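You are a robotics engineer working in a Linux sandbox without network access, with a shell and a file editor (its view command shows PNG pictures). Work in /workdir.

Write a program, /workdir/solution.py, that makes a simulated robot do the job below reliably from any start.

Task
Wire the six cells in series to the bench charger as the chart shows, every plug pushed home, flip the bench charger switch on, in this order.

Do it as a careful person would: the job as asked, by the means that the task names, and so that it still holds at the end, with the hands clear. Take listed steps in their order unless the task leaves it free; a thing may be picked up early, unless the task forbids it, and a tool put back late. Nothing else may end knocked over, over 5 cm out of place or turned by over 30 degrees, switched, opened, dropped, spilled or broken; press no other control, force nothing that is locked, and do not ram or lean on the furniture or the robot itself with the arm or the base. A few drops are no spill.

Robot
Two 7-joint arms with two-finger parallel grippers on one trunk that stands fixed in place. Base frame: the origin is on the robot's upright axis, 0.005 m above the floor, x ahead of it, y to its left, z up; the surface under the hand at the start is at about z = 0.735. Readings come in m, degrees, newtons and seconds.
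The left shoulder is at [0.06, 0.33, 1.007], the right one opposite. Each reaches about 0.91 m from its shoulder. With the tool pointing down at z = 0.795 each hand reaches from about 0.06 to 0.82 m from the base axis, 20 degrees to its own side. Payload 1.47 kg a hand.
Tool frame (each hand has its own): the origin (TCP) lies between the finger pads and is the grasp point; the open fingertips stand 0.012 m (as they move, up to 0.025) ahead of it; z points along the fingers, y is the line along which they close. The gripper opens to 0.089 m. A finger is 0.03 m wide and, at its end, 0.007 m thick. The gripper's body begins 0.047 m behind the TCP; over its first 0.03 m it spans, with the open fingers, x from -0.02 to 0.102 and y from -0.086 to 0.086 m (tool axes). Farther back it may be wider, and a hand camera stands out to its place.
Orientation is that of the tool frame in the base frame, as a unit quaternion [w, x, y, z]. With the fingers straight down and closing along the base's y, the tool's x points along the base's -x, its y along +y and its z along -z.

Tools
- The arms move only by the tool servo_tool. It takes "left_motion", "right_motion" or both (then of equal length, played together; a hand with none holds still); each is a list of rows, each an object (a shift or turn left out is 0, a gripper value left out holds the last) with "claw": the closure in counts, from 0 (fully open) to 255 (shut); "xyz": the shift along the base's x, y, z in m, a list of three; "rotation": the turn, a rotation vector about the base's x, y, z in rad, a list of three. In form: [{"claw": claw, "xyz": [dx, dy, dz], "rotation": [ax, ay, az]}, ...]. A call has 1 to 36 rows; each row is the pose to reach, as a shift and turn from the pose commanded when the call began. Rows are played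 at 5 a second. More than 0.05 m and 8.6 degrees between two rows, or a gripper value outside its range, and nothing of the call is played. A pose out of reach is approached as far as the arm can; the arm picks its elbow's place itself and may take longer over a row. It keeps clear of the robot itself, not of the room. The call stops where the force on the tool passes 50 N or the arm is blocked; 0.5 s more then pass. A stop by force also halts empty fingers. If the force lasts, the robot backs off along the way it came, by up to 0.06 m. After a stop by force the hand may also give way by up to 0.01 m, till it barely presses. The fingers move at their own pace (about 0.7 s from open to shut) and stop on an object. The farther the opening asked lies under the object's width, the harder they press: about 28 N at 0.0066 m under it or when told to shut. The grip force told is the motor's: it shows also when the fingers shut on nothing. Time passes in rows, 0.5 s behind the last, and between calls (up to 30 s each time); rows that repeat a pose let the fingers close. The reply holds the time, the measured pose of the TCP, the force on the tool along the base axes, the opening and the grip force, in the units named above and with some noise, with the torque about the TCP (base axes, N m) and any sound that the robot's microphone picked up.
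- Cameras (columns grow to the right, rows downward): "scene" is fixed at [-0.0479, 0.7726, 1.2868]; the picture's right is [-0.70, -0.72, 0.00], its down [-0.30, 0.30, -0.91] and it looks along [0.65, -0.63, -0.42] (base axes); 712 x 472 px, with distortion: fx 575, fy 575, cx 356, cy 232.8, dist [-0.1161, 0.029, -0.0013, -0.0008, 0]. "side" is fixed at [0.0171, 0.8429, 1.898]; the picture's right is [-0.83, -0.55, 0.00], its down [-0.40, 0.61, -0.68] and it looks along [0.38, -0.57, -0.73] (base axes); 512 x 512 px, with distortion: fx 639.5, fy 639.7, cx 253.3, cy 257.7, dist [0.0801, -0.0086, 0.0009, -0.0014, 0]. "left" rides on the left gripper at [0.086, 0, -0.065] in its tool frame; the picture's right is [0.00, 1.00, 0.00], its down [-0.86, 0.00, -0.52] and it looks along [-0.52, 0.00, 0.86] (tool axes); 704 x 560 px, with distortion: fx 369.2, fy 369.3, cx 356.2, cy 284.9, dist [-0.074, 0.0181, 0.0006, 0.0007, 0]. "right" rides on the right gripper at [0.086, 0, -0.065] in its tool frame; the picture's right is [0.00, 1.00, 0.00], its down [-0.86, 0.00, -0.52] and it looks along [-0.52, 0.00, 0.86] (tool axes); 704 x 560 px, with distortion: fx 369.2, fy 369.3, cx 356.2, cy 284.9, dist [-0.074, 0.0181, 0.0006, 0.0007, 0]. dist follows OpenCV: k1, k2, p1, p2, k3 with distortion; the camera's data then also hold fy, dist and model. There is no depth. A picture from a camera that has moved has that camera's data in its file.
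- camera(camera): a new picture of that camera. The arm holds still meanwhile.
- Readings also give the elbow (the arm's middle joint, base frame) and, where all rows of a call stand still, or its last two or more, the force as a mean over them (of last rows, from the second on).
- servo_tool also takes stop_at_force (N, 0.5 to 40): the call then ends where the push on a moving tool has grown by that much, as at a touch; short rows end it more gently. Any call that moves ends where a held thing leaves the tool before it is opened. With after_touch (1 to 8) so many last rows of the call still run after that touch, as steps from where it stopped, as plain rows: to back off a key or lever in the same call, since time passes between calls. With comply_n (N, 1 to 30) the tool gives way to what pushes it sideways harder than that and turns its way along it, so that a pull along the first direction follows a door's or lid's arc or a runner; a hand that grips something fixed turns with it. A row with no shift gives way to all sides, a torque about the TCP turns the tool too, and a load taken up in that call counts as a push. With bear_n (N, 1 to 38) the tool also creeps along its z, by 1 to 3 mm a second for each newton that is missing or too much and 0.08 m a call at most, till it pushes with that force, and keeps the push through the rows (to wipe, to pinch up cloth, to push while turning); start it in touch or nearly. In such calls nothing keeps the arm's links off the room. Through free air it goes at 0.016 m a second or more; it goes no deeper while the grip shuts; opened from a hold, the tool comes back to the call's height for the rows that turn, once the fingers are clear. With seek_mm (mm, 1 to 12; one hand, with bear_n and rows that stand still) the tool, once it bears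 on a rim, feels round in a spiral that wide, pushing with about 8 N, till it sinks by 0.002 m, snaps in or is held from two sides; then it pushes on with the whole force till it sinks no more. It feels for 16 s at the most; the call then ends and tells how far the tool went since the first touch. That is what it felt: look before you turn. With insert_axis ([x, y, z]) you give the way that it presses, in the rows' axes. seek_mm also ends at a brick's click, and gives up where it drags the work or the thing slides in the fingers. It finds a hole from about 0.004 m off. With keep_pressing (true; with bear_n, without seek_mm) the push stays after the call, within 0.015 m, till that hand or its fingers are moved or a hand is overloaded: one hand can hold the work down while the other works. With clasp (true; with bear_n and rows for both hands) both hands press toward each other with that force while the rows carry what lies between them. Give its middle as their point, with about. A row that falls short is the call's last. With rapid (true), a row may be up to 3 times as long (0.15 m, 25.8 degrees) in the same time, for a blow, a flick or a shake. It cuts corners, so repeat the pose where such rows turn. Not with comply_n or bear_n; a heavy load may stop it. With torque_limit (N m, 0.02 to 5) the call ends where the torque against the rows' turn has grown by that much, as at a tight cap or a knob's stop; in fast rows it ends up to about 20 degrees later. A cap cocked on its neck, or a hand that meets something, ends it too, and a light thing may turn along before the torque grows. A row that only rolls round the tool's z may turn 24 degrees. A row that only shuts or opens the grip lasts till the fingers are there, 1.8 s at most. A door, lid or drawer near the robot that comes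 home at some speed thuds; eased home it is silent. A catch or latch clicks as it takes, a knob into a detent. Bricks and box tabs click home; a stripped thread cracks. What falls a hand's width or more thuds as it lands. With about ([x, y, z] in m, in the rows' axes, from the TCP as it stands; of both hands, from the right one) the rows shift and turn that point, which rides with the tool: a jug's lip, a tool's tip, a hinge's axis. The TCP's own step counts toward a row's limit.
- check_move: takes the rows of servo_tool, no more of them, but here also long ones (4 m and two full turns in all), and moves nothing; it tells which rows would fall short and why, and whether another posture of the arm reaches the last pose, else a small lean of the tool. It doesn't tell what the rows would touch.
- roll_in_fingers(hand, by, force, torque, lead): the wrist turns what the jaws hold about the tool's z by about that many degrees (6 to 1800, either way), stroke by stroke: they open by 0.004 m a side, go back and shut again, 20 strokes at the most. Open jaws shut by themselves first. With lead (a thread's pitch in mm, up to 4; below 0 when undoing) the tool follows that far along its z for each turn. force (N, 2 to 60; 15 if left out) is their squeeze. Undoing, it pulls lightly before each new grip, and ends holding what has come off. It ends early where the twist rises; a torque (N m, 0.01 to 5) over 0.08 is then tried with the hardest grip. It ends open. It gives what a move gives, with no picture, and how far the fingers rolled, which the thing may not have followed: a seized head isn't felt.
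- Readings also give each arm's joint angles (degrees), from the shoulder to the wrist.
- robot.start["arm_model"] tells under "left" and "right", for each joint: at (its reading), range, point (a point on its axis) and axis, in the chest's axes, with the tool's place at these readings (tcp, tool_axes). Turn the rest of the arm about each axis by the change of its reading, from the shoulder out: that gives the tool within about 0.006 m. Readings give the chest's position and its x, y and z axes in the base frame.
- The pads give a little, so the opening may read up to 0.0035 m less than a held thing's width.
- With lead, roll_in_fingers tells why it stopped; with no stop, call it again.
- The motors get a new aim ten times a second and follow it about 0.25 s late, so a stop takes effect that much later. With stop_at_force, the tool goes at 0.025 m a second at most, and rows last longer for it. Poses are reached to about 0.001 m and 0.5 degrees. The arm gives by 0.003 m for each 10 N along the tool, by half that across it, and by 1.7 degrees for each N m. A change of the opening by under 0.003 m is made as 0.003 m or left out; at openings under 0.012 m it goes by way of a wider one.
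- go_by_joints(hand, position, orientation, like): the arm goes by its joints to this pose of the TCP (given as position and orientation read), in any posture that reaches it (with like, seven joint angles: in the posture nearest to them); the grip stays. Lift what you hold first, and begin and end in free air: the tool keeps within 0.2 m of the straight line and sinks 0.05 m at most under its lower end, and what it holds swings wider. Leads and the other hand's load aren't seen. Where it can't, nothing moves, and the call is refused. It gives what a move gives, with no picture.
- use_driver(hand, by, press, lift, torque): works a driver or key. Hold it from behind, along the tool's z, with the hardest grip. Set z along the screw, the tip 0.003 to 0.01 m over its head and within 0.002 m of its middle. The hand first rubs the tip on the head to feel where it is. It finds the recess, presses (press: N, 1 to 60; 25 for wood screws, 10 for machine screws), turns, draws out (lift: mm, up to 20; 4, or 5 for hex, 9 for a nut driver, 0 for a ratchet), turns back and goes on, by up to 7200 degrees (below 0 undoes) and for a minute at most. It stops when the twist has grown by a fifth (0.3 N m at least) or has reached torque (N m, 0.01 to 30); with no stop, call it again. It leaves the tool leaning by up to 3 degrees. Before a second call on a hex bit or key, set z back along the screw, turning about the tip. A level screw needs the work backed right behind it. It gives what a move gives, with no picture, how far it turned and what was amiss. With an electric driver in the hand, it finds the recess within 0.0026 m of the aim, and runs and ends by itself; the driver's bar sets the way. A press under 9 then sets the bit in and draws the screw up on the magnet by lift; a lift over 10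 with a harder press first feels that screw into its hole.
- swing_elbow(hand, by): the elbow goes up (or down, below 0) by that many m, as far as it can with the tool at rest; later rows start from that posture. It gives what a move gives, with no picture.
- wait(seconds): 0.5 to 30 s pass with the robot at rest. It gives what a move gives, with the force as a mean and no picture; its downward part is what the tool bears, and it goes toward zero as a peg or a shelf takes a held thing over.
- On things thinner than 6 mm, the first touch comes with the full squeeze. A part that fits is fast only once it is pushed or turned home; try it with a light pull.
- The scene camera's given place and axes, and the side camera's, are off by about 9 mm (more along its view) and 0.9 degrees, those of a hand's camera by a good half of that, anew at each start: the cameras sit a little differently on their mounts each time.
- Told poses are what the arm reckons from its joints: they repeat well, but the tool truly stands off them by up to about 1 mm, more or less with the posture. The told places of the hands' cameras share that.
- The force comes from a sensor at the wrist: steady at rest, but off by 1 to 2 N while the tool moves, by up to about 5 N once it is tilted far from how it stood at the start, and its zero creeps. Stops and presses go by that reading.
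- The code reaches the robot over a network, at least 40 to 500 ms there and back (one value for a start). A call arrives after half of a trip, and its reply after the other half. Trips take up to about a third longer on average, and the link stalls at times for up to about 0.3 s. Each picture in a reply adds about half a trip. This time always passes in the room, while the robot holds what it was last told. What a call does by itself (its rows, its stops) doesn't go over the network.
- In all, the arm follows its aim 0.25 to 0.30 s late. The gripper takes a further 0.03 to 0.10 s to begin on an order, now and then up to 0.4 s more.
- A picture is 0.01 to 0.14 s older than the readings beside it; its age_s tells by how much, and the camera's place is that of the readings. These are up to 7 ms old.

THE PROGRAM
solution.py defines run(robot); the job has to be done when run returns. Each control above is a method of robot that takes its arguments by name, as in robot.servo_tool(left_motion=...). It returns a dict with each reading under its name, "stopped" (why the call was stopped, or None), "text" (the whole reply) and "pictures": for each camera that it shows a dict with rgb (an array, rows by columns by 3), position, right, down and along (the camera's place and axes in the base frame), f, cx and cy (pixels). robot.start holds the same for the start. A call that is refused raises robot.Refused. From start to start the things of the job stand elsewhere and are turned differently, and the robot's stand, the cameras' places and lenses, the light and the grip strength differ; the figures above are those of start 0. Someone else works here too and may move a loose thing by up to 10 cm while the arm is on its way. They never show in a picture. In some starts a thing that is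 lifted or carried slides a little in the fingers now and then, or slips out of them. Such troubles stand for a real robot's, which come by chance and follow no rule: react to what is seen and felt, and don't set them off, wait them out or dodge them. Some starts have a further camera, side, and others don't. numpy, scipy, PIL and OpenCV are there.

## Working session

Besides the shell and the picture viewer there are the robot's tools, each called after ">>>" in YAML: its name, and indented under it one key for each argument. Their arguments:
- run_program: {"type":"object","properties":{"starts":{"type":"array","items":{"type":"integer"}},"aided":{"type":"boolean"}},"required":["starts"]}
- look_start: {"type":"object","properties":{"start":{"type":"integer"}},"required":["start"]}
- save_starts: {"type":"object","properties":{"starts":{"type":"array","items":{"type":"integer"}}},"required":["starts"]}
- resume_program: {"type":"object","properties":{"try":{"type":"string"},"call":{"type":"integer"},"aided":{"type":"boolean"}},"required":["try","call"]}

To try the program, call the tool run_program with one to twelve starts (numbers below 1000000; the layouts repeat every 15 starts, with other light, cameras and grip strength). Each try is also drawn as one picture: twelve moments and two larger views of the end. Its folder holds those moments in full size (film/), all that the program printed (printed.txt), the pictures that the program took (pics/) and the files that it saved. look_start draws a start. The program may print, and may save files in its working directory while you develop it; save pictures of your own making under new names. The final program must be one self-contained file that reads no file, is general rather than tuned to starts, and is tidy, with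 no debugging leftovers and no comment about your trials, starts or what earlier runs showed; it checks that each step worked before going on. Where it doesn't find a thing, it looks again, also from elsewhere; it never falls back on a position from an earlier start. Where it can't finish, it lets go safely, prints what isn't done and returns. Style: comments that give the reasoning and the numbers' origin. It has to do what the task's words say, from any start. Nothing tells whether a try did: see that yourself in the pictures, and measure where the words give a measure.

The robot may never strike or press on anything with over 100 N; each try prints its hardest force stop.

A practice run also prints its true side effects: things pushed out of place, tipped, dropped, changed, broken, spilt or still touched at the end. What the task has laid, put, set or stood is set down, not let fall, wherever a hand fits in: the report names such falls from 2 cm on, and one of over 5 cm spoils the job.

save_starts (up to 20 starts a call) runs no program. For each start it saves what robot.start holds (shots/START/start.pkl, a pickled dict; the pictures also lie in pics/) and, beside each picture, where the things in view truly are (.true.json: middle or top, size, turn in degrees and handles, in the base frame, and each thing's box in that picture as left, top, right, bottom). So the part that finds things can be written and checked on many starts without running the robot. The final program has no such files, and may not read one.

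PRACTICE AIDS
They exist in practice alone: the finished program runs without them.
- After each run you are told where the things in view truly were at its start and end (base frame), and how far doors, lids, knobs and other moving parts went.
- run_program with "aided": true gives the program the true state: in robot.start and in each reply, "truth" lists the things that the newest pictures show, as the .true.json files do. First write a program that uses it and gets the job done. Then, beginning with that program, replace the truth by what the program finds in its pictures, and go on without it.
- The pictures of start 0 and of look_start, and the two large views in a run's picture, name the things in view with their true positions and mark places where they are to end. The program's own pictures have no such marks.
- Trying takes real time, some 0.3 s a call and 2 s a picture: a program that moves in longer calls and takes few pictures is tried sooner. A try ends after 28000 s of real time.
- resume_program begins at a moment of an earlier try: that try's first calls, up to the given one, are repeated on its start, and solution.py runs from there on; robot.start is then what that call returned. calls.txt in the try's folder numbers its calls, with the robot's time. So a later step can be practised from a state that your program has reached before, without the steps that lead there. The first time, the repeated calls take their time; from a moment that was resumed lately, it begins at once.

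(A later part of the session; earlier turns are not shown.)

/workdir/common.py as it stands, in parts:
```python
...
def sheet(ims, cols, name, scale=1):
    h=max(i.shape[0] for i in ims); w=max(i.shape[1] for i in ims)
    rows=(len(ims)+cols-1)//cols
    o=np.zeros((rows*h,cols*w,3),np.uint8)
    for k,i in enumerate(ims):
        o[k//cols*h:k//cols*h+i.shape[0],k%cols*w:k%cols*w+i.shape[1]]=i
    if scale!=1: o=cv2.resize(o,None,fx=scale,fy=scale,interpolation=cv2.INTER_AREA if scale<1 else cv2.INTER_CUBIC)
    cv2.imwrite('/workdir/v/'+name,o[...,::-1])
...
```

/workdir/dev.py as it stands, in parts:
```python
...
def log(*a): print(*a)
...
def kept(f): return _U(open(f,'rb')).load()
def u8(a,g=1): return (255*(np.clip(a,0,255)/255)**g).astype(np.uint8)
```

>>> run_program:
  starts: [0,2,7,13]
  aided: true

```text
start 0: the program ran to its end; ended at 137 s after 71 calls; force stops 0; side effects: st red a is still touched; picture: runs/009_start0/film.png
truly, at the start (base frame, m): blue lead middle [0.474, 0.168, 0.738]; blue plug middle [0.409, 0.222, 0.741], turned -115.0 degrees; blue plug middle [0.391, 0.184, 0.741], turned -115.0 degrees; blue lead middle [0.584, 0.35, 0.738]; blue plug middle [0.517, 0.402, 0.741], turned -113.0 degrees; blue plug middle [0.501, 0.363, 0.741], turned -113.0 degrees; blue lead middle [0.672, 0.424, 0.738]; blue plug middle [0.612, 0.484, 0.741], turned -120.0 degrees; blue plug middle [0.591, 0.447, 0.741], turned -120.0 degrees; blue lead middle [0.816, 0.338, 0.738]; blue plug middle [0.732, 0.326, 0.741], turned -67.0 degrees; blue plug middle [0.748, 0.288, 0.741], turned -67.0 degrees; blue lead middle [0.833, 0.4, 0.738]; blue plug middle [0.763, 0.444, 0.741], turned -109.0 degrees; blue plug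 middle [0.748, 0.405, 0.741], turned -105.0 degrees; red lead middle [0.566, -0.226, 0.737]
truly, at the end (base frame, m): blue lead middle [0.474, 0.168, 0.738]; blue plug middle [0.409, 0.222, 0.741], turned -115.0 degrees; blue plug middle [0.391, 0.184, 0.741], turned -115.0 degrees; blue lead middle [0.584, 0.35, 0.738]; blue plug middle [0.517, 0.402, 0.741], turned -113.0 degrees; blue plug middle [0.501, 0.363, 0.741], turned -113.0 degrees; blue lead middle [0.672, 0.424, 0.738]; blue plug middle [0.612, 0.484, 0.741], turned -120.0 degrees; blue plug middle [0.591, 0.447, 0.741], turned -120.0 degrees; blue lead middle [0.816, 0.338, 0.738]; blue plug middle [0.732, 0.326, 0.741], turned -67.0 degrees; blue plug middle [0.748, 0.288, 0.741], turned -67.0 degrees; blue lead middle [0.833, 0.4, 0.738]; blue plug middle [0.763, 0.444, 0.741], turned -109.0 degrees; blue plug middle [0.748, 0.405, 0.741], turned -105.0 degrees; red lead middle [0.438, 0.222, 1.12]
onnect
    self.take(first, colour, self.offer(OTHER[first], colour))
    ~~~~~~~~~^^^^^^^^^^^^^^^^^^^^^^^^^^^^^^^^^^^^^^^^^^^^^^^^^
  File "solution.py", line 964, in take
    raise Trouble(f"the fingers missed the hanging {colour} plug")
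<run_path>.Trouble: the fingers missed the hanging red plug

calls 71 sim 137.1 real 195

start 2: the program ran to its end; ended at 102 s after 62 calls; force stops 0; side effects: st red a is still touched; picture: runs/009_start2/film.png
truly, at the start (base frame, m): blue lead middle [0.64, 0.281, 0.751]; blue plug middle [0.556, 0.286, 0.754], turned -79.0 degrees; blue plug middle [0.563, 0.245, 0.754], turned -79.0 degrees; blue lead middle [0.568, 0.355, 0.751]; blue plug middle [0.497, 0.4, 0.754], turned -108.0 degrees; blue plug middle [0.484, 0.36, 0.754], turned -108.0 degrees; blue lead middle [0.742, 0.384, 0.751]; blue plug middle [0.693, 0.434, 0.754], turned -126.0 degrees; blue plug middle [0.669, 0.4, 0.754], turned -126.0 degrees; blue lead middle [0.811, 0.221, 0.751]; blue plug middle [0.747, 0.277, 0.754], turned -116.0 degrees; blue plug middle [0.728, 0.239, 0.754], turned -116.0 degrees; blue lead middle [0.856, 0.378, 0.751]; blue plug middle [0.772, 0.372, 0.754], turned -71.0 degrees; blue plug middle [0.785, 0.332, 0.754], turned -72.0 degrees; red lead middle [0.669, -0.264, 0.751]
truly, at the end (base frame, m): blue lead middle [0.64, 0.281, 0.751]; blue plug middle [0.556, 0.286, 0.754], turned -79.0 degrees; blue plug middle [0.563, 0.245, 0.754], turned -79.0 degrees; blue lead middle [0.568, 0.355, 0.751]; blue plug middle [0.497, 0.4, 0.754], turned -108.0 degrees; blue plug middle [0.484, 0.36, 0.754], turned -108.0 degrees; blue lead middle [0.742, 0.384, 0.751]; blue plug middle [0.693, 0.434, 0.754], turned -126.0 degrees; blue plug middle [0.669, 0.4, 0.754], turned -126.0 degrees; blue lead middle [0.811, 0.221, 0.751]; blue plug middle [0.747, 0.277, 0.754], turned -116.0 degrees; blue plug middle [0.728, 0.239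, 0.754], turned -116.0 degrees; blue lead middle [0.856, 0.378, 0.751]; blue plug middle [0.772, 0.372, 0.754], turned -71.0 degrees; blue plug middle [0.785, 0.332, 0.754], turned -72.0 degrees; red lead middle [0.433, 0.171, 1.131]
  view, plug = self.sight_hanging(hand, colour, plug.middle, 0.04)
                 ~~~~~~~~~~~~~~~~~~^^^^^^^^^^^^^^^^^^^^^^^^^^^^^^^^^
  File "solution.py", line 935, in sight_hanging
    raise Trouble(f"the hanging {colour} plug was not seen")
<run_path>.Trouble: the hanging red plug was not seen

calls 62 sim 101.9 real 163

start 7: the program ran to its end; ended at 134 s after 83 calls; force stops 0; side effects: st red a is still touched; picture: runs/009_start7/film.png
truly, at the start (base frame, m): blue lead middle [0.548, 0.128, 0.773]; blue plug middle [0.492, 0.095, 0.75], turned -56.0 degrees; blue plug middle [0.515, 0.06, 0.75], turned -57.0 degrees; blue lead middle [0.525, 0.326, 0.749]; blue plug middle [0.445, 0.293, 0.75], turned -56.0 degrees; blue plug middle [0.475, 0.26, 0.751], turned -50.0 degrees; blue lead middle [0.525, 0.332, 0.75]; blue plug middle [0.469, 0.397, 0.75], turned -128.0 degrees; blue plug middle [0.45, 0.367, 0.751], turned -128.0 degrees; blue lead middle [0.798, 0.197, 0.747]; blue plug middle [0.714, 0.207, 0.75], turned -82.0 degrees; blue plug middle [0.719, 0.166, 0.75], turned -83.0 degrees; blue lead middle [0.852, 0.332, 0.747]; blue plug middle [0.768, 0.321, 0.75], turned -68.0 degrees; blue plug middle [0.783, 0.282, 0.75], turned -68.0 degrees; red lead middle [0.664, -0.344, 0.747]
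truly, at the end (base frame, m): blue lead middle [0.548, 0.128, 0.773]; blue plug middle [0.492, 0.095, 0.75], turned -56.0 degrees; blue plug middle [0.515, 0.06, 0.75], turned -57.0 degrees; blue lead middle [0.525, 0.326, 0.749]; blue plug middle [0.445, 0.293, 0.75], turned -56.0 degrees; blue plug middle [0.475, 0.26, 0.751], turned -50.0 degrees; blue lead middle [0.525, 0.332, 0.75]; blue plug middle [0.469, 0.397, 0.75], turned -128.0 degrees; blue plug middle [0.45, 0.367, 0.751], turned -128.0 degrees; blue lead middle [0.798, 0.197, 0.747]; blue plug middle [0.714, 0.207, 0.75], turned -82.0 degrees; blue plug middle [0.719, 0.166, 0.75], turned -83.0 degrees; blue lead middle [0.852, 0.332, 0.747]; blue plug middle [0.768, 0.321, 0.75], turned -68.0 degrees; blue plug middle [0.783, 0.282, 0.75], turned -68.0 degrees; red lead middle [0.728, -0.127, 0.861]
^^^^^^^^^^^
  File "solution.py", line 1058, in connect
    self.plug_in("right", sockets["right"])
    ~~~~~~~~~~~~^^^^^^^^^^^^^^^^^^^^^^^^^^^
  File "solution.py", line 1037, in plug_in
    raise Trouble(f"the plug did not snap into {name}")
<run_path>.Trouble: the plug did not snap into charger+

calls 83 sim 133.5 real 230

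start 13: the program ran to its end; ended at 273 s after 157 calls; force stops 0; side effects: none; picture: runs/009_start13/film.png
truly, at the start (base frame, m): blue lead middle [0.567, 0.195, 0.734]; blue plug middle [0.487, 0.224, 0.737], turned -95.0 degrees; blue plug middle [0.483, 0.182, 0.737], turned -95.0 degrees; blue lead middle [0.661, 0.219, 0.734]; blue plug middle [0.603, 0.281, 0.737], turned -122.0 degrees; blue plug middle [0.581, 0.245, 0.737], turned -122.0 degrees; blue lead middle [0.59, 0.371, 0.734]; blue plug middle [0.505, 0.367, 0.737], turned -73.0 degrees; blue plug middle [0.518, 0.327, 0.737], turned -73.0 degrees; blue lead middle [0.865, 0.192, 0.734]; blue plug middle [0.78, 0.194, 0.737], turned -77.0 degrees; blue plug middle [0.79, 0.153, 0.737], turned -77.0 degrees; blue lead middle [0.839, 0.287, 0.734]; blue plug middle [0.756, 0.305, 0.737], turned -87.0 degrees; blue plug middle [0.758, 0.263, 0.737], turned -87.0 degrees; red lead middle [0.548, -0.315, 0.736]
truly, at the end (base frame, m): blue lead middle [0.694, -0.068, 0.919]; blue plug middle [0.696, -0.095, 0.838], turned 41.0 degrees; blue plug middle [0.701, -0.047, 0.838], turned 83.0 degrees; blue lead middle [0.661, 0.219, 0.734]; blue plug middle [0.603, 0.281, 0.737], turned -122.0 degrees; blue plug middle [0.581, 0.245, 0.737], turned -122.0 degrees; blue lead middle [0.59, 0.371, 0.734]; blue plug middle [0.505, 0.367, 0.737], turned -73.0 degrees; blue plug middle [0.518, 0.327, 0.737], turned -73.0 degrees; blue lead middle [0.865, 0.192, 0.734]; blue plug middle [0.78, 0.194, 0.737], turned -77.0 degrees; blue plug middle [0.79, 0.153, 0.737], turned -77.0 degrees; blue lead middle [0.839, 0.287, 0.734]; blue plug middle [0.756, 0.305, 0.737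], turned -87.0 degrees; blue plug middle [0.758, 0.263, 0.737], turned -87.0 degrees; red lead middle [0.737, -0.182, 0.855]
calls 157 sim 273.3 real 520
```

```bash
cd /workdir && tail -n +36 runs/009_start13/log.txt | cut -c1-330 | sed 's/ e\[/ e[/' | head -135
```

```text
[33 50]   . go_by  5s | R [0.5498,-0.3609,1.0503] F[0.2,0.7,0.7] op 0.0887/0 J[-4,-17,0,131,3,38,-6] e[0.02,-0.33,1.3]
[34 52]   . servo  1s | R [0.5499,-0.3608,1.0499] F[0.2,0.6,0.6] op 0.0887/0 J[-4,-17,0,132,3,38,-6] e[0.02,-0.33,1.3]
[35 52]   . camer {'camera': 'right'} 1s[]
[35 52] plans [(0.65, Plug([ 0.4403 -0.254   0.737 ], [ 0.848 -0.53   0.   ], 0.90)), (0.84, Plug([ 0.4643 -0.22    0.737 ], [ 0.848 -0.53   0.   ], 0.89))]
[36 56]   . servo  3s | R [0.4379,-0.2524,0.8218] F[-0.2,0.4,0.1] op 0.0260/0 J[-16,-6,30,154,-20,22,64] e[0.08,-0.31,1.3]
[37 56]   . camer {'camera': 'right'} 1s[]
[37 56] close [Plug([ 0.4419 -0.2531  0.737 ], [ 0.809 -0.588  0.   ], 0.97)]
[38 58]   . servo  2s | R [0.4537,-0.2616,0.766] F[-0.4,0.5,0.2] op 0.0260/0 J[-17,10,26,148,-52,19,92] e[0.16,-0.34,1.29]
[39 60]   . servo {'stop_at_force': 4} 1s | R [0.4536,-0.2611,0.7589] F[-0.4,0.6,0.4] op 0.0260/0 J[-16,11,24,148,-55,18,95] e[0.16,-0.34,1.28] STOPPED stopped in row 6 (right hand): the force on the tool changed by as much as was asked; the commanded pose now lies on the row's line,as far along as the tool got
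[39 60] touch [ 0.0003  0.0003 -0.0001]
[40 61]   . servo  1s | R [0.4533,-0.2616,0.7608] F[-0.4,0.7,0.1] op 0.0260/0 J[-16,11,25,148,-54,18,94] e[0.16,-0.34,1.29]
[41 62]   . servo  2s | R [0.4533,-0.2616,0.7607] F[-0.3,0.5,0.1] op 0.0121/28 J[-16,11,25,148,-54,18,94] e[0.16,-0.34,1.29]
[42 67]   . servo  12s | R [0.4,-0.2527,1.1911] F[-0.4,0.6,-0.1] op 0.0121/28 J[-8,-30,19,110,-1,89,46] e[-0.04,-0.3,1.28]
[42 67] CHECKPOINT
[43 71]   . servo  12s | R [0.4244,0.0097,1.2144] F[1.2,-0.3,0.1] op 0.0121/28 J[20,-6,17,88,13,81,-34] e[0.07,-0.31,1.3]
[44 73]   . go_by  6s | L [0.4205,0.187,0.8944] F[-0.4,-1.8,0.4] op 0.0887/0 J[8,-16,0,153,59,42,68] e[0.03,0.33,1.3]
[45 74]   . servo  2s | L [0.4209,0.1869,0.8946] F[0.0,-2.1,0.2] op 0.0887/0 J[8,-16,0,153,59,43,68] e[0.03,0.33,1.3]
[46 74]   . camer {'camera': 'left'} 1s[]
[46 74] hanging Plug([0.451  0.0657 0.8424], [0.101 0.026 0.995], 0.96) guess [0.45  0.08  0.861]
[47 77]   . servo  3s | L [0.4538,0.1215,0.8762] F[-0.3,-2.5,0.4] op 0.0600/0 J[11,1,2,138,56,48,60] e[0.12,0.32,1.3]
[48 77]   . camer {'camera': 'left'} 1s[]
[48 77] hanging Plug([0.4483 0.0734 0.8439], [ 0.104 -0.005  0.995], 0.97) guess [0.4525 0.0661 0.8573]
[49 80]   . servo  3s | L [0.4254,0.1226,0.8779] F[0.5,-2.3,-0.2] op 0.0600/0 J[17,-12,9,153,78,26,72] e[0.05,0.33,1.3]
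[50 80]   . camer {'camera': 'left'} 1s[]
[50 80] hanging Plug([0.4554 0.0624 0.8421], [0.095 0.044 0.995], 0.95) guess [0.4499 0.0733 0.8588]
[50 80] fit Plug([0.4488 0.0777 0.8451], [ 0.102 -0.018  0.995], 0.96) from Plug([0.4485 0.0768 0.8437], [0.106 0.021 0.994], 0.00)
[51 82]   . servo  3s | L [0.4304,0.1179,0.8791] F[0.4,-1.8,0.0] op 0.0399/0 J[16,-11,11,152,70,23,82] e[0.05,0.32,1.3]
[52 84]   . servo  2s | L [0.4465,0.0862,0.8796] F[0.3,-1.9,0.0] op 0.0399/0 J[18,-5,13,146,69,21,86] e[0.08,0.31,1.3]
[53 85]   . servo  2s | L [0.4465,0.0864,0.8795] F[0.4,-2.1,0.0] op 0.0121/28 J[18,-5,13,147,69,21,86] e[0.08,0.31,1.3]
[54 88]   . servo  9s | R [0.4403,-0.1039,1.0712] F[0.0,0.1,-0.1] op 0.0121/27 J[16,-8,14,108,1,79,-41] e[0.07,-0.32,1.3] | L [0.42,0.0858,1.1013] F[0.4,-1.9,-0.3] op 0.0121/28 J[10,-31,13,134,36,54,123] e[-0.05,0.34,1.28]
[55 90]   . servo  3s | R [0.4403,-0.1038,1.0712] F[0.1,0.2,-0.1] op 0.0496/0 J[16,-8,14,108,1,79,-41] e[0.07,-0.32,1.3]
[56 92]   . servo  6s | R [0.3999,-0.234,1.1305] F[0.1,0.3,-0.1] op 0.0496/0 J[8,-23,6,112,3,90,-27] e[-0.01,-0.33,1.3]
[56 92] CHECKPOINT
[57 95]   . servo  7s | L [0.4157,0.1254,1.2522] F[0.0,0.3,-0.4] op 0.0121/28 J[9,7,28,59,-8,122,148] e[0.14,0.29,1.29]
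[58 97]   . go_by  4s | R [0.3395,0.053,0.9742] F[0.0,1.0,0.7] op 0.0496/0 J[64,-7,3,132,-49,52,-80] e[0.06,-0.32,1.3]
[59 98]   . servo  3s | R [0.3398,0.0533,0.9746] F[0.3,1.0,0.7] op 0.0887/0 J[64,-7,3,132,-49,51,-80] e[0.06,-0.32,1.3]
[60 98]   . camer {'camera': 'right'} 1s[]
[60 98] hanging Plug([0.4402 0.013  0.9162], [0.005 0.104 0.995], 0.91) guess [0.45   0.0491 0.941 ]
[61 101]   . servo  6s | R [0.3871,0.0312,0.9499] F[-0.3,1.2,0.7] op 0.0597/0 J[61,1,2,126,-48,56,-72] e[0.09,-0.28,1.3]
[62 101]   . camer {'camera': 'right'} 1s[]
[62 101] hanging Plug([0.4232 0.0889 0.9047], [0. 0. 1.], 0.76) guess [0.4403 0.0145 0.9311]
[63 104]   . servo  5s | R [0.368,0.0797,0.9389] F[0.6,0.8,0.8] op 0.0597/0 J[59,-2,1,133,-57,36,-85] e[0.08,-0.29,1.3]
[64 104]   . camer {'camera': 'right'} 1s[]
[64 104] hanging Plug([0.4388 0.0924 0.9123], [ 0.031 -0.206  0.978], 0.93) guess [0.4232 0.0889 0.9197]
[64 104] fit Plug([0.3861 0.0824 0.9289], [-0.989 -0.112  0.093], 0.26) from Plug([0.3842 0.0824 0.9304], [-0.988 -0.141  0.066], 0.00)
[65 106]   . servo  3s | R [0.3187,0.0975,0.9496] F[-0.3,1.2,0.5] op 0.0597/0 J[66,8,8,116,-45,66,-65] e[0.09,-0.24,1.29]
[66 106]   . camer {'camera': 'right'} 1s[]
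[66 106] hanging Plug([0.4159 0.0913 0.9149], [-0.034 -0.099  0.995], 0.80) guess [0.3712 0.0807 0.9303]
[67 109]   . servo  4s | R [0.3602,0.0809,0.9483] F[0.6,0.8,0.7] op 0.0597/0 J[59,-3,3,132,-55,38,-87] e[0.08,-0.3,1.3]
[68 109]   . camer {'camera': 'right'} 1s[]
[68 109] hanging Plug([0.4313 0.0904 0.9134], [ 0.031 -0.206  0.978], 0.92) guess [0.4154 0.0898 0.9298]
[68 109] fit Plug([0.4264 0.089  0.9134], [ 0.232 -0.142  0.962], 1.00) from Plug([0.4241 0.0894 0.9144], [ 0.296 -0.17   0.94 ], 0.00)
[69 112]   . servo  3s | R [0.3892,0.0781,0.9481] F[0.5,0.6,0.7] op 0.0396/0 J[56,1,0,126,-32,38,-111] e[0.09,-0.28,1.3]
[70 113]   . servo  2s | R [0.4238,0.0847,0.9488] F[0.5,0.8,0.8] op 0.0396/0 J[54,5,-1,121,-31,37,-114] e[0.11,-0.27,1.29]
[71 115]   . servo  3s | R [0.4239,0.0846,0.9488] F[0.5,0.6,0.7] op 0.0121/28 J[54,5,-1,121,-31,37,-114] e[0.11,-0.27,1.29]
[72 118]   . servo  10s | R [0.4203,-0.0407,0.9507] F[0.6,0.6,0.7] op 0.0116/29 J[51,-15,-8,146,-58,27,-98] e[0.05,-0.35,1.3] | L [0.49,0.0597,0.9517] F[0.4,-2.1,-0.1] op 0.0121/28 J[13,-6,16,137,58,26,98] e[0.07,0.31,1.3]
[73 118]   . camer {'camera': 'right'} 1s[]
[74 118]   . camer {'camera': 'left'} 1s[]
[74 118] held left Plug([0.013  0.0002 0.0333], [-0.616  0.001 -0.788], 0.82) slant 38.0 centre [0.4948 0.05   0.9282]
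[74 118] held right Plug([ 0.0152 -0.0001  0.0321], [-0.635  0.011 -0.773], 0.87) slant 39.4 centre [ 0.4286 -0.0399  0.927 ]
[74 118] CHECKPOINT
[75 124]   . servo  11s | R [0.677,-0.2124,0.9088] F[-0.3,1.1,0.3] op 0.0116/28 J[28,19,-16,115,-51,20,-102] e[0.19,-0.28,1.27] | L [0.7061,-0.085,0.9291] F[0.2,-2.4,-0.3] op 0.0121/28 J[22,43,10,76,28,31,125] e[0.27,0.23,1.19]
[76 124]   . camer {'camera': 'right'} 1s[]
[76 124] socket moved [ 0.0011 -0.0003  0.    ]
[77 126]   . servo  4s | R [0.6785,-0.2131,0.8828] F[-0.5,1.0,0.4] op 0.0116/28 J[31,23,-20,115,-53,16,-98] e[0.21,-0.26,1.26]
[78 128]   . servo {'stop_at_force': 4} 6s | R [0.6787,-0.2133,0.8741] F[-1.3,0.8,3.5] op 0.0116/28 J[31,24,-21,115,-55,15,-96] e[0.21,-0.26,1.26]
[78 128] entered [-0.0003  0.0004  0.0053]
[79 132]   . servo {'bear_n': 37,'seek_mm': 4,'insert_axis': [0,0,-1]} 13s | R [0.677,-0.2125,0.8601] F[-3.5,0.6,3.8] op 0.0116/28 J[37,26,-27,115,-65,13,-84] e[0.21,-0.25,1.25] STOPPED stopped in row 2 (right hand): it sank and bears again,or is held from two sides; the commanded pose is now the measured one >> the right tool w
[79 132] pushed [ 0.0014 -0.0004  0.0193]
[80 133]   . wait {'seconds': 0.5} 2s | R [0.6771,-0.2125,0.8601] F[-2.8,0.8,3.5] op 0.0116/28 J[36,26,-27,115,-64,13,-84] e[0.21,-0.25,1.25] | L [0.7059,-0.0849,0.9292] F[0.4,-2.1,-0.1] op 0.0121/28 J[22,43,10,76,28,31,125] e[0.27,0.23,1.19]
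[81 134]   . servo  2s | R [0.677,-0.2127,0.8593] F[-0.5,1.2,0.6] op 0.0207/0 J[37,27,-27,115,-65,13,-84] e[0.21,-0.25,1.25]
[82 137]   . servo  4s | R [0.5641,-0.1909,0.9325] F[-0.4,1.3,0.4] op 0.0207/0 J[44,-1,-24,134,-68,29,-82] e[0.11,-0.31,1.3]
[83 137]   . camer {'camera': 'right'} 1s[]
[84 140]   . servo  5s | R [0.4203,-0.2202,1.0203] F[-0.3,0.8,0.5] op 0.0207/0 J[51,-38,-22,145,-38,58,-116] e[-0.01,-0.45,1.27]
[84 140] CHECKPOINT
[85 141]   . servo  6s | L [0.6864,-0.1269,0.9091] F[0.7,-2.2,-0.1] op 0.0121/28 J[26,46,10,73,26,32,126] e[0.28,0.21,1.17]
[86 141]   . camer {'camera': 'left'} 1s[]
[86 141] socket moved [0.0001 0.0008 0.    ]
[87 144]   . servo  6s | L [0.6866,-0.1258,0.8822] F[0.5,-1.9,0.1] op 0.0121/28 J[26,48,11,74,27,29,124] e[0.28,0.21,1.16]
[88 145]   . servo {'stop_at_force': 4} 6s | L [0.6868,-0.1266,0.8735] F[-0.8,-3.4,3.7] op 0.0121/28 J[25,49,12,74,27,28,123] e[0.29,0.21,1.16]
[88 145] entered [-0.0003  0.0007  0.0057]
[89 150]   . servo {'bear_n': 37,'seek_mm': 4,'insert_axis': [0,0,-1]} 13s | L [0.6866,-0.1258,0.8569] F[-2.6,-1.6,3.0] op 0.0121/28 J[21,50,18,78,32,21,115] e[0.3,0.22,1.16] STOPPED stopped in row 2 (left hand): it sank and bears again,or is held from two sides; the commanded pose is now the measured one >> the left tool went s
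[89 150] pushed [-0.0001 -0.0001  0.0223]
[90 151]   . wait {'seconds': 0.5} 2s | R [0.4204,-0.2202,1.0204] F[-0.1,0.7,0.5] op 0.0207/0 J[51,-38,-22,145,-38,58,-116] e[-0.01,-0.45,1.27] | L [0.6866,-0.1259,0.8569] F[-2.3,-1.6,2.7] op 0.0121/28 J[21,50,18,78,32,21,115] e[0.3,0.22,1.16]
[91 153]   . servo  2s | L [0.6866,-0.1258,0.8569] F[0.3,-2.7,0.0] op 0.0207/0 J[21,50,18,78,32,21,115] e[0.3,0.22,1.16]
[92 155]   . servo  2s | L [0.6385,0.0041,0.9298] F[0.3,-2.4,-0.1] op 0.0207/0 J[4,25,25,105,44,25,100] e[0.23,0.3,1.25]
[93 155]   . camer {'camera': 'left'} 1s[]
[94 159]   . servo  3s | L [0.4503,0.2001,1.0295] F[0.4,-1.3,0.0] op 0.0207/0 J[-6,-26,14,137,32,57,112] e[-0.02,0.31,1.29]
[94 159] CHECKPOINT
[95 161]   . go_by  2s | L [0.4499,0.1587,1.0495] F[0.6,-0.8,-0.6] op 0.0207/0 J[27,-28,2,139,-18,46,39] e[-0.02,0.37,1.29]
[96 163]   . servo  1s | L [0.4501,0.1586,1.0495] F[0.9,-0.8,-0.6] op 0.0884/0 J[27,-28,1,140,-17,45,38] e[-0.02,0.37,1.29]
[97 163]   . camer {'camera': 'left'} 1s[]
[97 163] plans [(0.72, Plug([0.5693 0.251  0.737 ], [ 0.848 -0.53   0.   ], 0.88)), (0.62, Plug([0.742  0.3051 0.737 ], [1. 0. 0.], 0.88)), (0.38, Plug([0.5923 0.286  0.737 ], [ 0.848 -0.53   0.   ], 0.87)), (0.39, Plug([0.5046 0.3249 0.737 ], [0.961 0.276 0.   ], 0.87)), (0.4, Plug([0.4926 0.3649 0.737 ], [0.961 0.276 0.   ], 0
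[98 167]   . servo  3s | L [0.485,0.1829,0.8212] F[0.0,-0.1,-0.2] op 0.0257/0 J[28,10,-9,132,2,38,10] e[0.15,0.29,1.29]
[99 167]   . camer {'camera': 'left'} 1s[]
[99 167] close [Plug([0.468  0.1821 0.737 ], [ 0.998 -0.07   0.   ], 0.90)]
[100 169]   . servo  1s | L [0.4827,0.1812,0.7635] F[0.1,-0.2,-0.1] op 0.0257/0 J[28,18,-8,133,5,30,12] e[0.18,0.27,1.27]
[101 171]   . servo  1s | L [0.4833,0.1808,0.7627] F[0.1,-0.4,0.1] op 0.0257/0 J[28,18,-8,134,6,29,11] e[0.19,0.27,1.27]
[102 173]   . servo {'stop_at_force': 4} 2s | L [0.4831,0.1809,0.7549] F[0.4,-0.1,0.2] op 0.0257/0 J[27,19,-8,134,6,28,11] e[0.19,0.27,1.27] STOPPED stopped in row 6 (left hand): the force on the tool changed by as much as was asked; the commanded pose now lies on the row's line,as far along as the tool got
[102 173] touch [ 0.0001 -0.0002 -0.0011]
[103 174]   . servo  1s | L [0.4831,0.1806,0.7567] F[0.0,-0.1,0.0] op 0.0257/0 J[27,18,-8,134,6,28,11] e[0.19,0.27,1.27]
[104 175]   . servo  2s | L [0.4832,0.1806,0.7567] F[-0.2,0.0,0.1] op 0.0121/28 J[27,18,-8,134,6,28,11] e[0.19,0.27,1.27]
[105 179]   . servo  10s | L [0.4002,0.1816,1.0715] F[0.1,-0.2,-0.6] op 0.0121/28 J[29,-21,-4,120,-2,80,21] e[0.01,0.36,1.3]
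[105 179] CHECKPOINT
[106 183]   . servo  8s | L [0.42,0.1307,1.1522] F[0.4,-0.9,-0.4] op 0.0121/28 J[45,-25,-18,114,6,74,-44] e[0.02,0.4,1.29]
[107 185]   . go_by  5s | R [0.3399,0.052,0.9747] F[0.3,0.9,0.9] op 0.0207/0 J[64,-8,3,132,-48,51,-81] e[0.06,-0.32,1.3]
[108 188]   . servo  3s | R [0.3393,0.0533,0.9747] F[0.2,0.9,0.7] op 0.0884/0 J[64,-7,3,132,-48,51,-81] e[0.06,-0.32,1.3]
[109 188]   . camer {'camera': 'right'} 1s[[0.466,0.056,0.936],[0.422,0.125,1.133]]
[109 188] hanging Plug([0.4704 0.0566 0.923 ], [-0.005 -0.104  0.995], 0.92) guess [0.45   0.0491 0.941 ]
[110 190]   . servo  3s | R [0.4175,0.0718,0.9566] F[-0.3,1.2,0.5] op 0.0604/0 J[60,9,1,115,-47,58,-74] e[0.11,-0.24,1.29]
[111 190]   . camer {'camera': 'right'} 1s[[0.466,0.056,0.936],[0.422,0.125,1.133]]
[111 190] hanging Plug([0.4853 0.0506 0.9213], [-0.033 -0.099  0.995], 0.89) guess [0.4704 0.055  0.9379]
[112 193]   . servo  4s | R [0.43,0.039,0.9556] F[0.7,0.9,1.0] op 0.0604/0 J[53,-3,-3,133,-54,30,-96] e[0.08,-0.3,1.3]
[113 193]   . camer {'camera': 'right'} 1s[[0.465,0.057,0.936],[0.422,0.125,1.133]]
[113 193] hanging Plug([0.4777 0.0617 0.9219], [ 0.017 -0.103  0.995], 0.94) guess [0.4848 0.0491 0.9362]
[113 193] fit Plug([0.465  0.0584 0.9251], [-0.056 -0.13   0.99 ], 0.87) from Plug([0.463  0.0582 0.9238], [-0.007 -0.108  0.994], 0.00)
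[114 195]   . servo  3s | R [0.4175,0.0483,0.9573] F[0.9,0.7,0.9] op 0.0405/0 J[54,-4,-1,134,-64,31,-86] e[0.08,-0.3,1.3]
[115 197]   . servo  3s | R [0.4524,0.0534,0.9582] F[0.7,1.0,0.8] op 0.0405/0 J[52,1,-3,129,-65,29,-88] e[0.1,-0.29,1.3]
[116 198]   . servo  5s | R [0.4523,0.0535,0.9581] F[0.7,0.8,0.8] op 0.0121/28 J[52,1,-3,129,-64,30,-88] e[0.1,-0.29,1.3]
[117 202]   . servo  9s | R [0.4201,0.0533,0.9804] F[0.9,0.9,0.5] op 0.0121/28 J[54,-5,0,132,-60,34,-90] e[0.08,-0.31,1.3] | L [0.4896,0.2038,0.9811] F[0.0,0.0,-0.1] op 0.0121/29 J[39,-5,-22,120,-2,65,-52] e[0.09,0.33,1.3]
[118 203]   . servo  4s | L [0.4895,0.2038,0.9811] F[0.0,-0.3,0.0] op 0.0496/0 J[39,-5,-22,120,-2,65,-52] e[0.09,0.33,1.3]
[119 206]   . servo  7s | L [0.4502,0.3335,1.0406] F[0.3,-0.2,-0.1] op 0.0496/0 J[31,-20,-27,122,-9,76,-32] e[0.03,0.38,1.3]
[119 206] CHECKPOINT
[120 208]   . servo  8s | R [0.3671,0.0657,1.113] F[0.0,-0.1,-0.8] op 0.0121/27 J[54,12,-5,78,6,97,-141] e[0.13,-0.24,1.28]
[121 212]   . go_by  7s | L [0.4209,0.187,0.9547] F[0.4,-2.2,0.2] op 0.0496/0 J[8,-24,-2,150,49,50,79] e[-0.01,0.34,1.3]
[122 213]   . servo  2s | L [0.4209,0.187,0.9548] F[0.3,-2.5,0.0] op 0.0884/0 J[8,-24,-2,150,49,50,79] e[-0.01,0.34,1.3]
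[123 213]   . camer {'camera': 'left'} 1s[[0.358,0.064,1.088],[0.39,0.101,0.923]]
[123 213] hanging Plug([0.3885 0.1007 0.9131], [0.101 0.026 0.995], 0.90) guess [0.45  0.08  0.921]
[124 216]   . servo  3s | L [0.393,0.1564,0.9469] F[-0.1,-2.3,0.5] op 0.0597/0 J[11,-20,-3,147,46,58,69] e[0.01,0.34,1.3]
[125 216]   . camer {'camera': 'left'} 1s[[0.358,0.064,1.088],[0.39,0.101,0.923]]
[125 216] hanging Plug([0.3875 0.0887 0.9113], [ 0.104 -0.008  0.995], 0.89) guess [0.39   0.1011 0.9281]
[126 218]   . servo  5s | L [0.3659,0.14,0.9449] F[0.4,-2.5,-0.1] op 0.0597/0 J[12,-38,10,163,58,39,93] e[-0.08,0.35,1.27]
[127 218]   . camer {'camera': 'left'} 1s[[0.358,0.064,1.088],[0.39,0.101,0.923]]
[127 218] hanging Plug([0.392  0.0972 0.9127], [0. 0. 1.], 0.89) guess [0.3891 0.0886 0.9263]
[127 218] fit Plug([0.3884 0.1028 0.9133], [ 0.128 -0.159  0.979], 0.98) from Plug([0.3887 0.1044 0.9129], [ 0.09  -0.195  0.977], 0.00)
```

View /workdir/runs/009_start13/film.png

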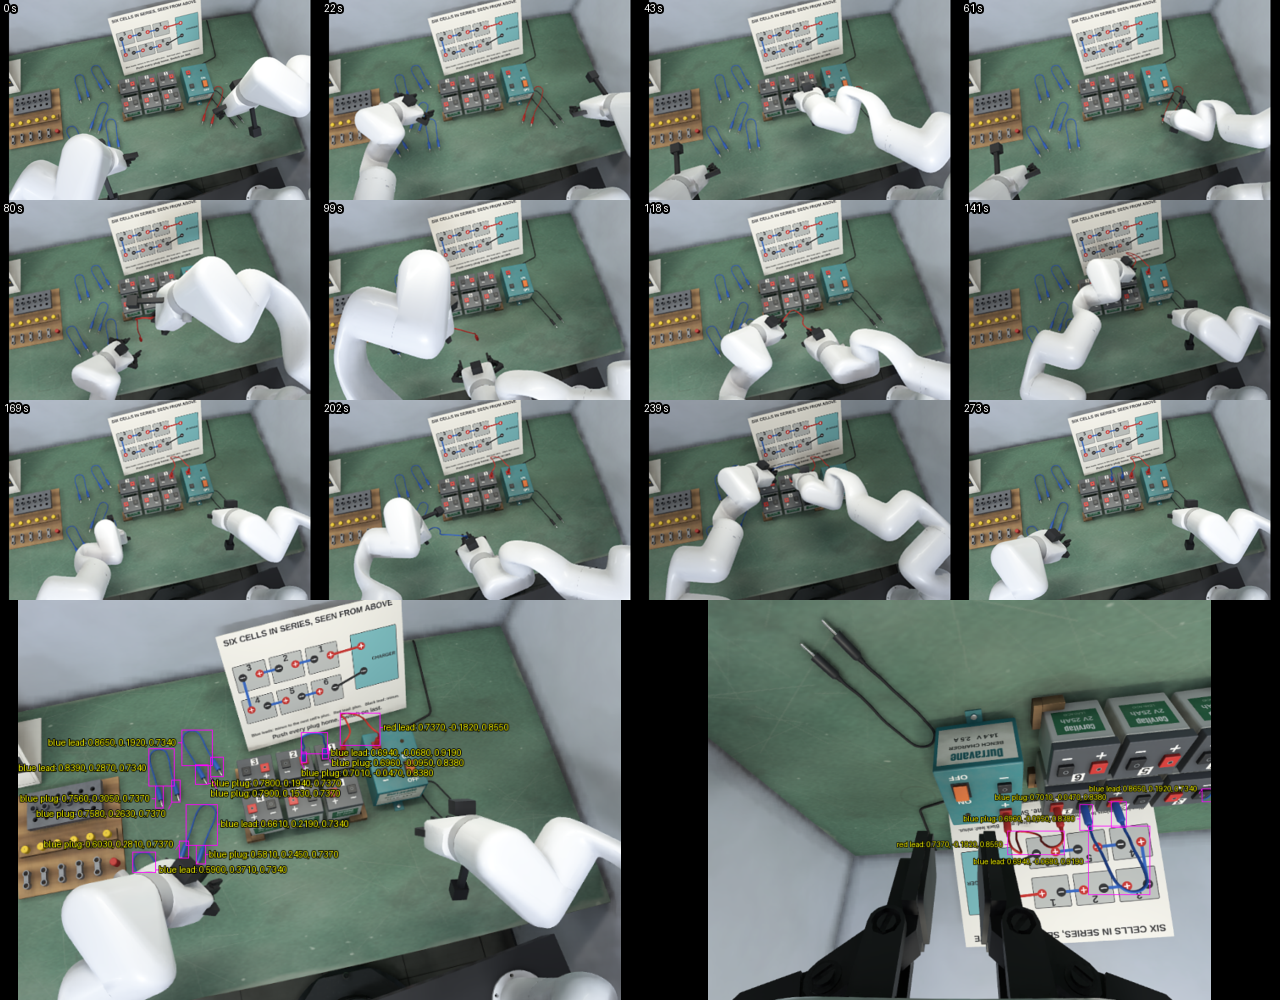

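```bash
cd /workdir && cat > lg.py <<'E'
import sys,re,glob
d=glob.glob(f'/workdir/runs/{int(sys.argv[1]):03d}_start{sys.argv[2]}')[0]
a,b=(int(sys.argv[3]),int(sys.argv[4])) if len(sys.argv)>4 else (0,99999)
fl=sys.argv[-1] if sys.argv[-1].isalpha() else ''
n=0
for l in open(d+'/log.txt'):
    m=re.match(r'\[(\d+) ',l)
    if m: n=int(m[1])
    if not a<=n<=b: continue
    if '  . ' in l and 'c' not in fl and 'heard' not in l: continue
    if ('CHECKPOINT' in l or 'plans' in l) and 'p' not in fl: continue
    if 'camer' in l and l.rstrip().endswith('[]'): continue
    if 'j' not in fl: l=re.sub(r' J\[.*?\] e\[.*?\]','',l)
    l=l.replace('; the commanded pose is now the measured one','').replace("the force on the tool changed by as much as was asked; the commanded pose now lies on the row's line,as far along as the tool got",'touch').replace(",'insert_axis': [0,0,-1]",'')
    print(l.rstrip()[:600])
E
python lg.py 9 0 57 99; python lg.py 9 2 57 99 | head -3; python lg.py 9 7 70 99 c| head -22; python lg.py 9 13 128 199
python - <<'E'
from dev import *
I=[]
for s in (0,2,13):
    for f in sorted(glob.glob(f'runs/009_start{s}/k*_hang.pk'))[3:7]:
        v,c,g,r=kept(f);o=u8(v.rgb);cv2.putText(o,f[9:25],(5,20),0,0.7,(255,255,0),2);I.append(o)
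sheet(I,4,'a.png',0.65)
E
```

```text
[62 119] hanging Plug([0.4726 0.2224 0.922 ], [-0.005 -0.104  0.995], 0.95) guess [0.45   0.1669 0.9458]
[64 123] hanging Plug([0.4421 0.2053 0.9194], [0.034 0.099 0.995], 0.91) guess [0.4725 0.2208 0.9369]
[66 126] hanging Plug([0.457  0.2157 0.9189], [ 0.016 -0.103  0.995], 0.96) guess [0.4426 0.2068 0.9343]
[66 126] fit Plug([0.4312 0.2103 0.9222], [ 0.363 -0.021  0.931], 0.96) from Plug([0.4314 0.211  0.9213], [ 0.308 -0.048  0.95 ], 0.00)
[71 137] Traceback (most recent call last):
  File "solution.py", line 1122, in run
    (globals().get("trial") or _run)(_Robot(robot))
    ~~~~~~~~~~~~~~~~~~~~~~~~~~~~~~~~^^^^^^^^^^^^^^^
  File "solution.py", line 1070, in run
    job.connect(colour, {"right": right, "left": left})
    ~~~~~~~~~~~^^^^^^^^^^^^^^^^^^^^^^^^^^^^^^^^^^^^^^^^
  File "solution.py", line 1054, in connect
    self.take(first, colour, self.offer(OTHER[first], colour))
    ~~~~~~~~~^^^^^^^^^^^^^^^^^^^^^^^^^^^^^^^^^^^^^^^^^^^^^^^^^
  File "solution.py", line 964, in take
    raise Trouble(f"the fingers missed the hanging {colour} plug")
<run_path>.Trouble: the fingers missed the hanging red plug

[60 99] hanging Plug([0.3775 0.1824 0.9319], [-0.007 -0.208  0.978], 0.95) guess [0.45   0.1318 0.9595]
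[62 102] hanging None guess [0.3774 0.1793 0.9465]
[62 102] Traceback (most recent call last):
[70 108] hanging Plug([0.4554 0.1142 0.9258], [ 0.016 -0.103  0.995], 0.93) guess [0.4405 0.1073 0.9439]
[70 108] fit Plug([0.4265 0.1096 0.9314], [ 0.365 -0.056  0.929], 0.98) from Plug([0.4295 0.1097 0.93  ], [ 0.265 -0.06   0.962], 0.00)
[71 111]   . servo  2s | R [0.3952,0.1019,0.9669] F[-0.5,0.0,0.0] op 0.0397/0
[72 112]   . servo  3s | R [0.4281,0.1073,0.9665] F[-0.7,0.0,0.0] op 0.0397/0
[73 114]   . servo  4s | R [0.4287,0.1071,0.9665] F[-0.4,-0.1,-0.1] op 0.0397/0
[74 116]   . servo  4s | R [0.4289,0.108,0.9665] F[-0.2,0.0,0.1] op 0.0112/28
[75 119]   . servo  9s | R [0.4199,-0.0227,0.9664] F[-0.4,-0.3,0.1] op 0.0112/28 | L [0.4899,0.0775,0.9669] F[-0.1,0.3,0.1] op 0.0120/28
[77 119] held left Plug([ 0.0139 -0.0001  0.0325], [-0.632 -0.001 -0.775], 0.80) slant 39.2 centre [0.4946 0.0691 0.9436]
[77 119] held right Plug([0.0009 0.0001 0.0389], [-0.368  0.003 -0.93 ], 0.53) slant 21.6 centre [ 0.4401 -0.0189  0.9458]
[78 124]   . servo  11s | R [0.6646,-0.1904,0.9268] F[-0.3,0.0,0.0] op 0.0112/28 | L [0.6852,-0.0618,0.947] F[0.0,-0.2,0.0] op 0.0120/28
[79 124] socket moved [-0.0002 -0.0001  0.    ]
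[80 126]   . servo  5s | R [0.6642,-0.1906,0.8992] F[-0.4,-0.1,0.2] op 0.0112/28
[81 128]   . servo  3s | R [0.6644,-0.1905,0.9003] F[-0.3,0.0,0.0] op 0.0112/28
[82 130]   . servo {'stop_at_force': 4} 4s | R [0.6655,-0.1905,0.891] F[-0.5,-0.2,2.2] op 0.0112/28
[82 130] entered [-0.0009 -0.0001  0.0058]
[83 134]   . servo {'bear_n': 37,'seek_mm': 4} 9s | R [0.6624,-0.1863,0.8821] F[-0.5,-0.1,0.1] op 0.0000/22 STOPPED stopped in row 2 (right hand): the held thing left the tool >> the right tool went since the first touch: [-0.0029,0.0043,-0.0087] >> heard: thud
[83 134] pushed [ 0.0022 -0.0043  0.0147]
[83 134] Traceback (most recent call last):
  File "solution.py", line 1122, in run
    (globals().get("trial") or _run)(_Robot(robot))
    ~~~~~~~~~~~~~~~~~~~~~~~~~~~~~~~~^^^^^^^^^^^^^^^
  File "solution.py", line 1070, in run
[135 230] held right Plug([0.0134 0.0002 0.0336], [-0.619 -0.008 -0.786], 0.97) slant 38.2 centre [ 0.4304 -0.0394  0.9274]
[135 230] held left Plug([0.0131 0.0003 0.0331], [-0.632 -0.006 -0.775], 0.85) slant 39.2 centre [0.4949 0.0494 0.9281]
[137 235] socket moved [ 0.0011 -0.0001  0.    ]
[141 243] entered [ 0.0005 -0.0004  0.0069]
[142 247]   . servo {'bear_n': 37,'seek_mm': 4} 14s | R [0.6851,-0.0924,0.8613] F[-0.8,1.5,0.8] op 0.0121/28 STOPPED stopped in row 2 (right hand): it sank and bears again,or is held from two sides >> the right tool went since the first touch: [-0.0005,0.0004,-0.0067] >> heard: snap
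[142 247] pushed [ 0.0009 -0.0007  0.0183]
[149 257] socket moved [-0.      0.0002  0.    ]
[151 261] entered [-0.0003  0.0002  0.0061]
[152 265]   . servo {'bear_n': 37,'seek_mm': 4} 9s | L [0.695,-0.0373,0.8597] F[-1.0,-2.0,3.1] op 0.0121/28 STOPPED stopped in row 2 (left hand): it sank and bears again,or is held from two sides >> the left tool went since the first touch: [0.0003,0.0005,-0.0121] >> heard: snap
[152 265] pushed [-0.0005 -0.      0.0192]
```

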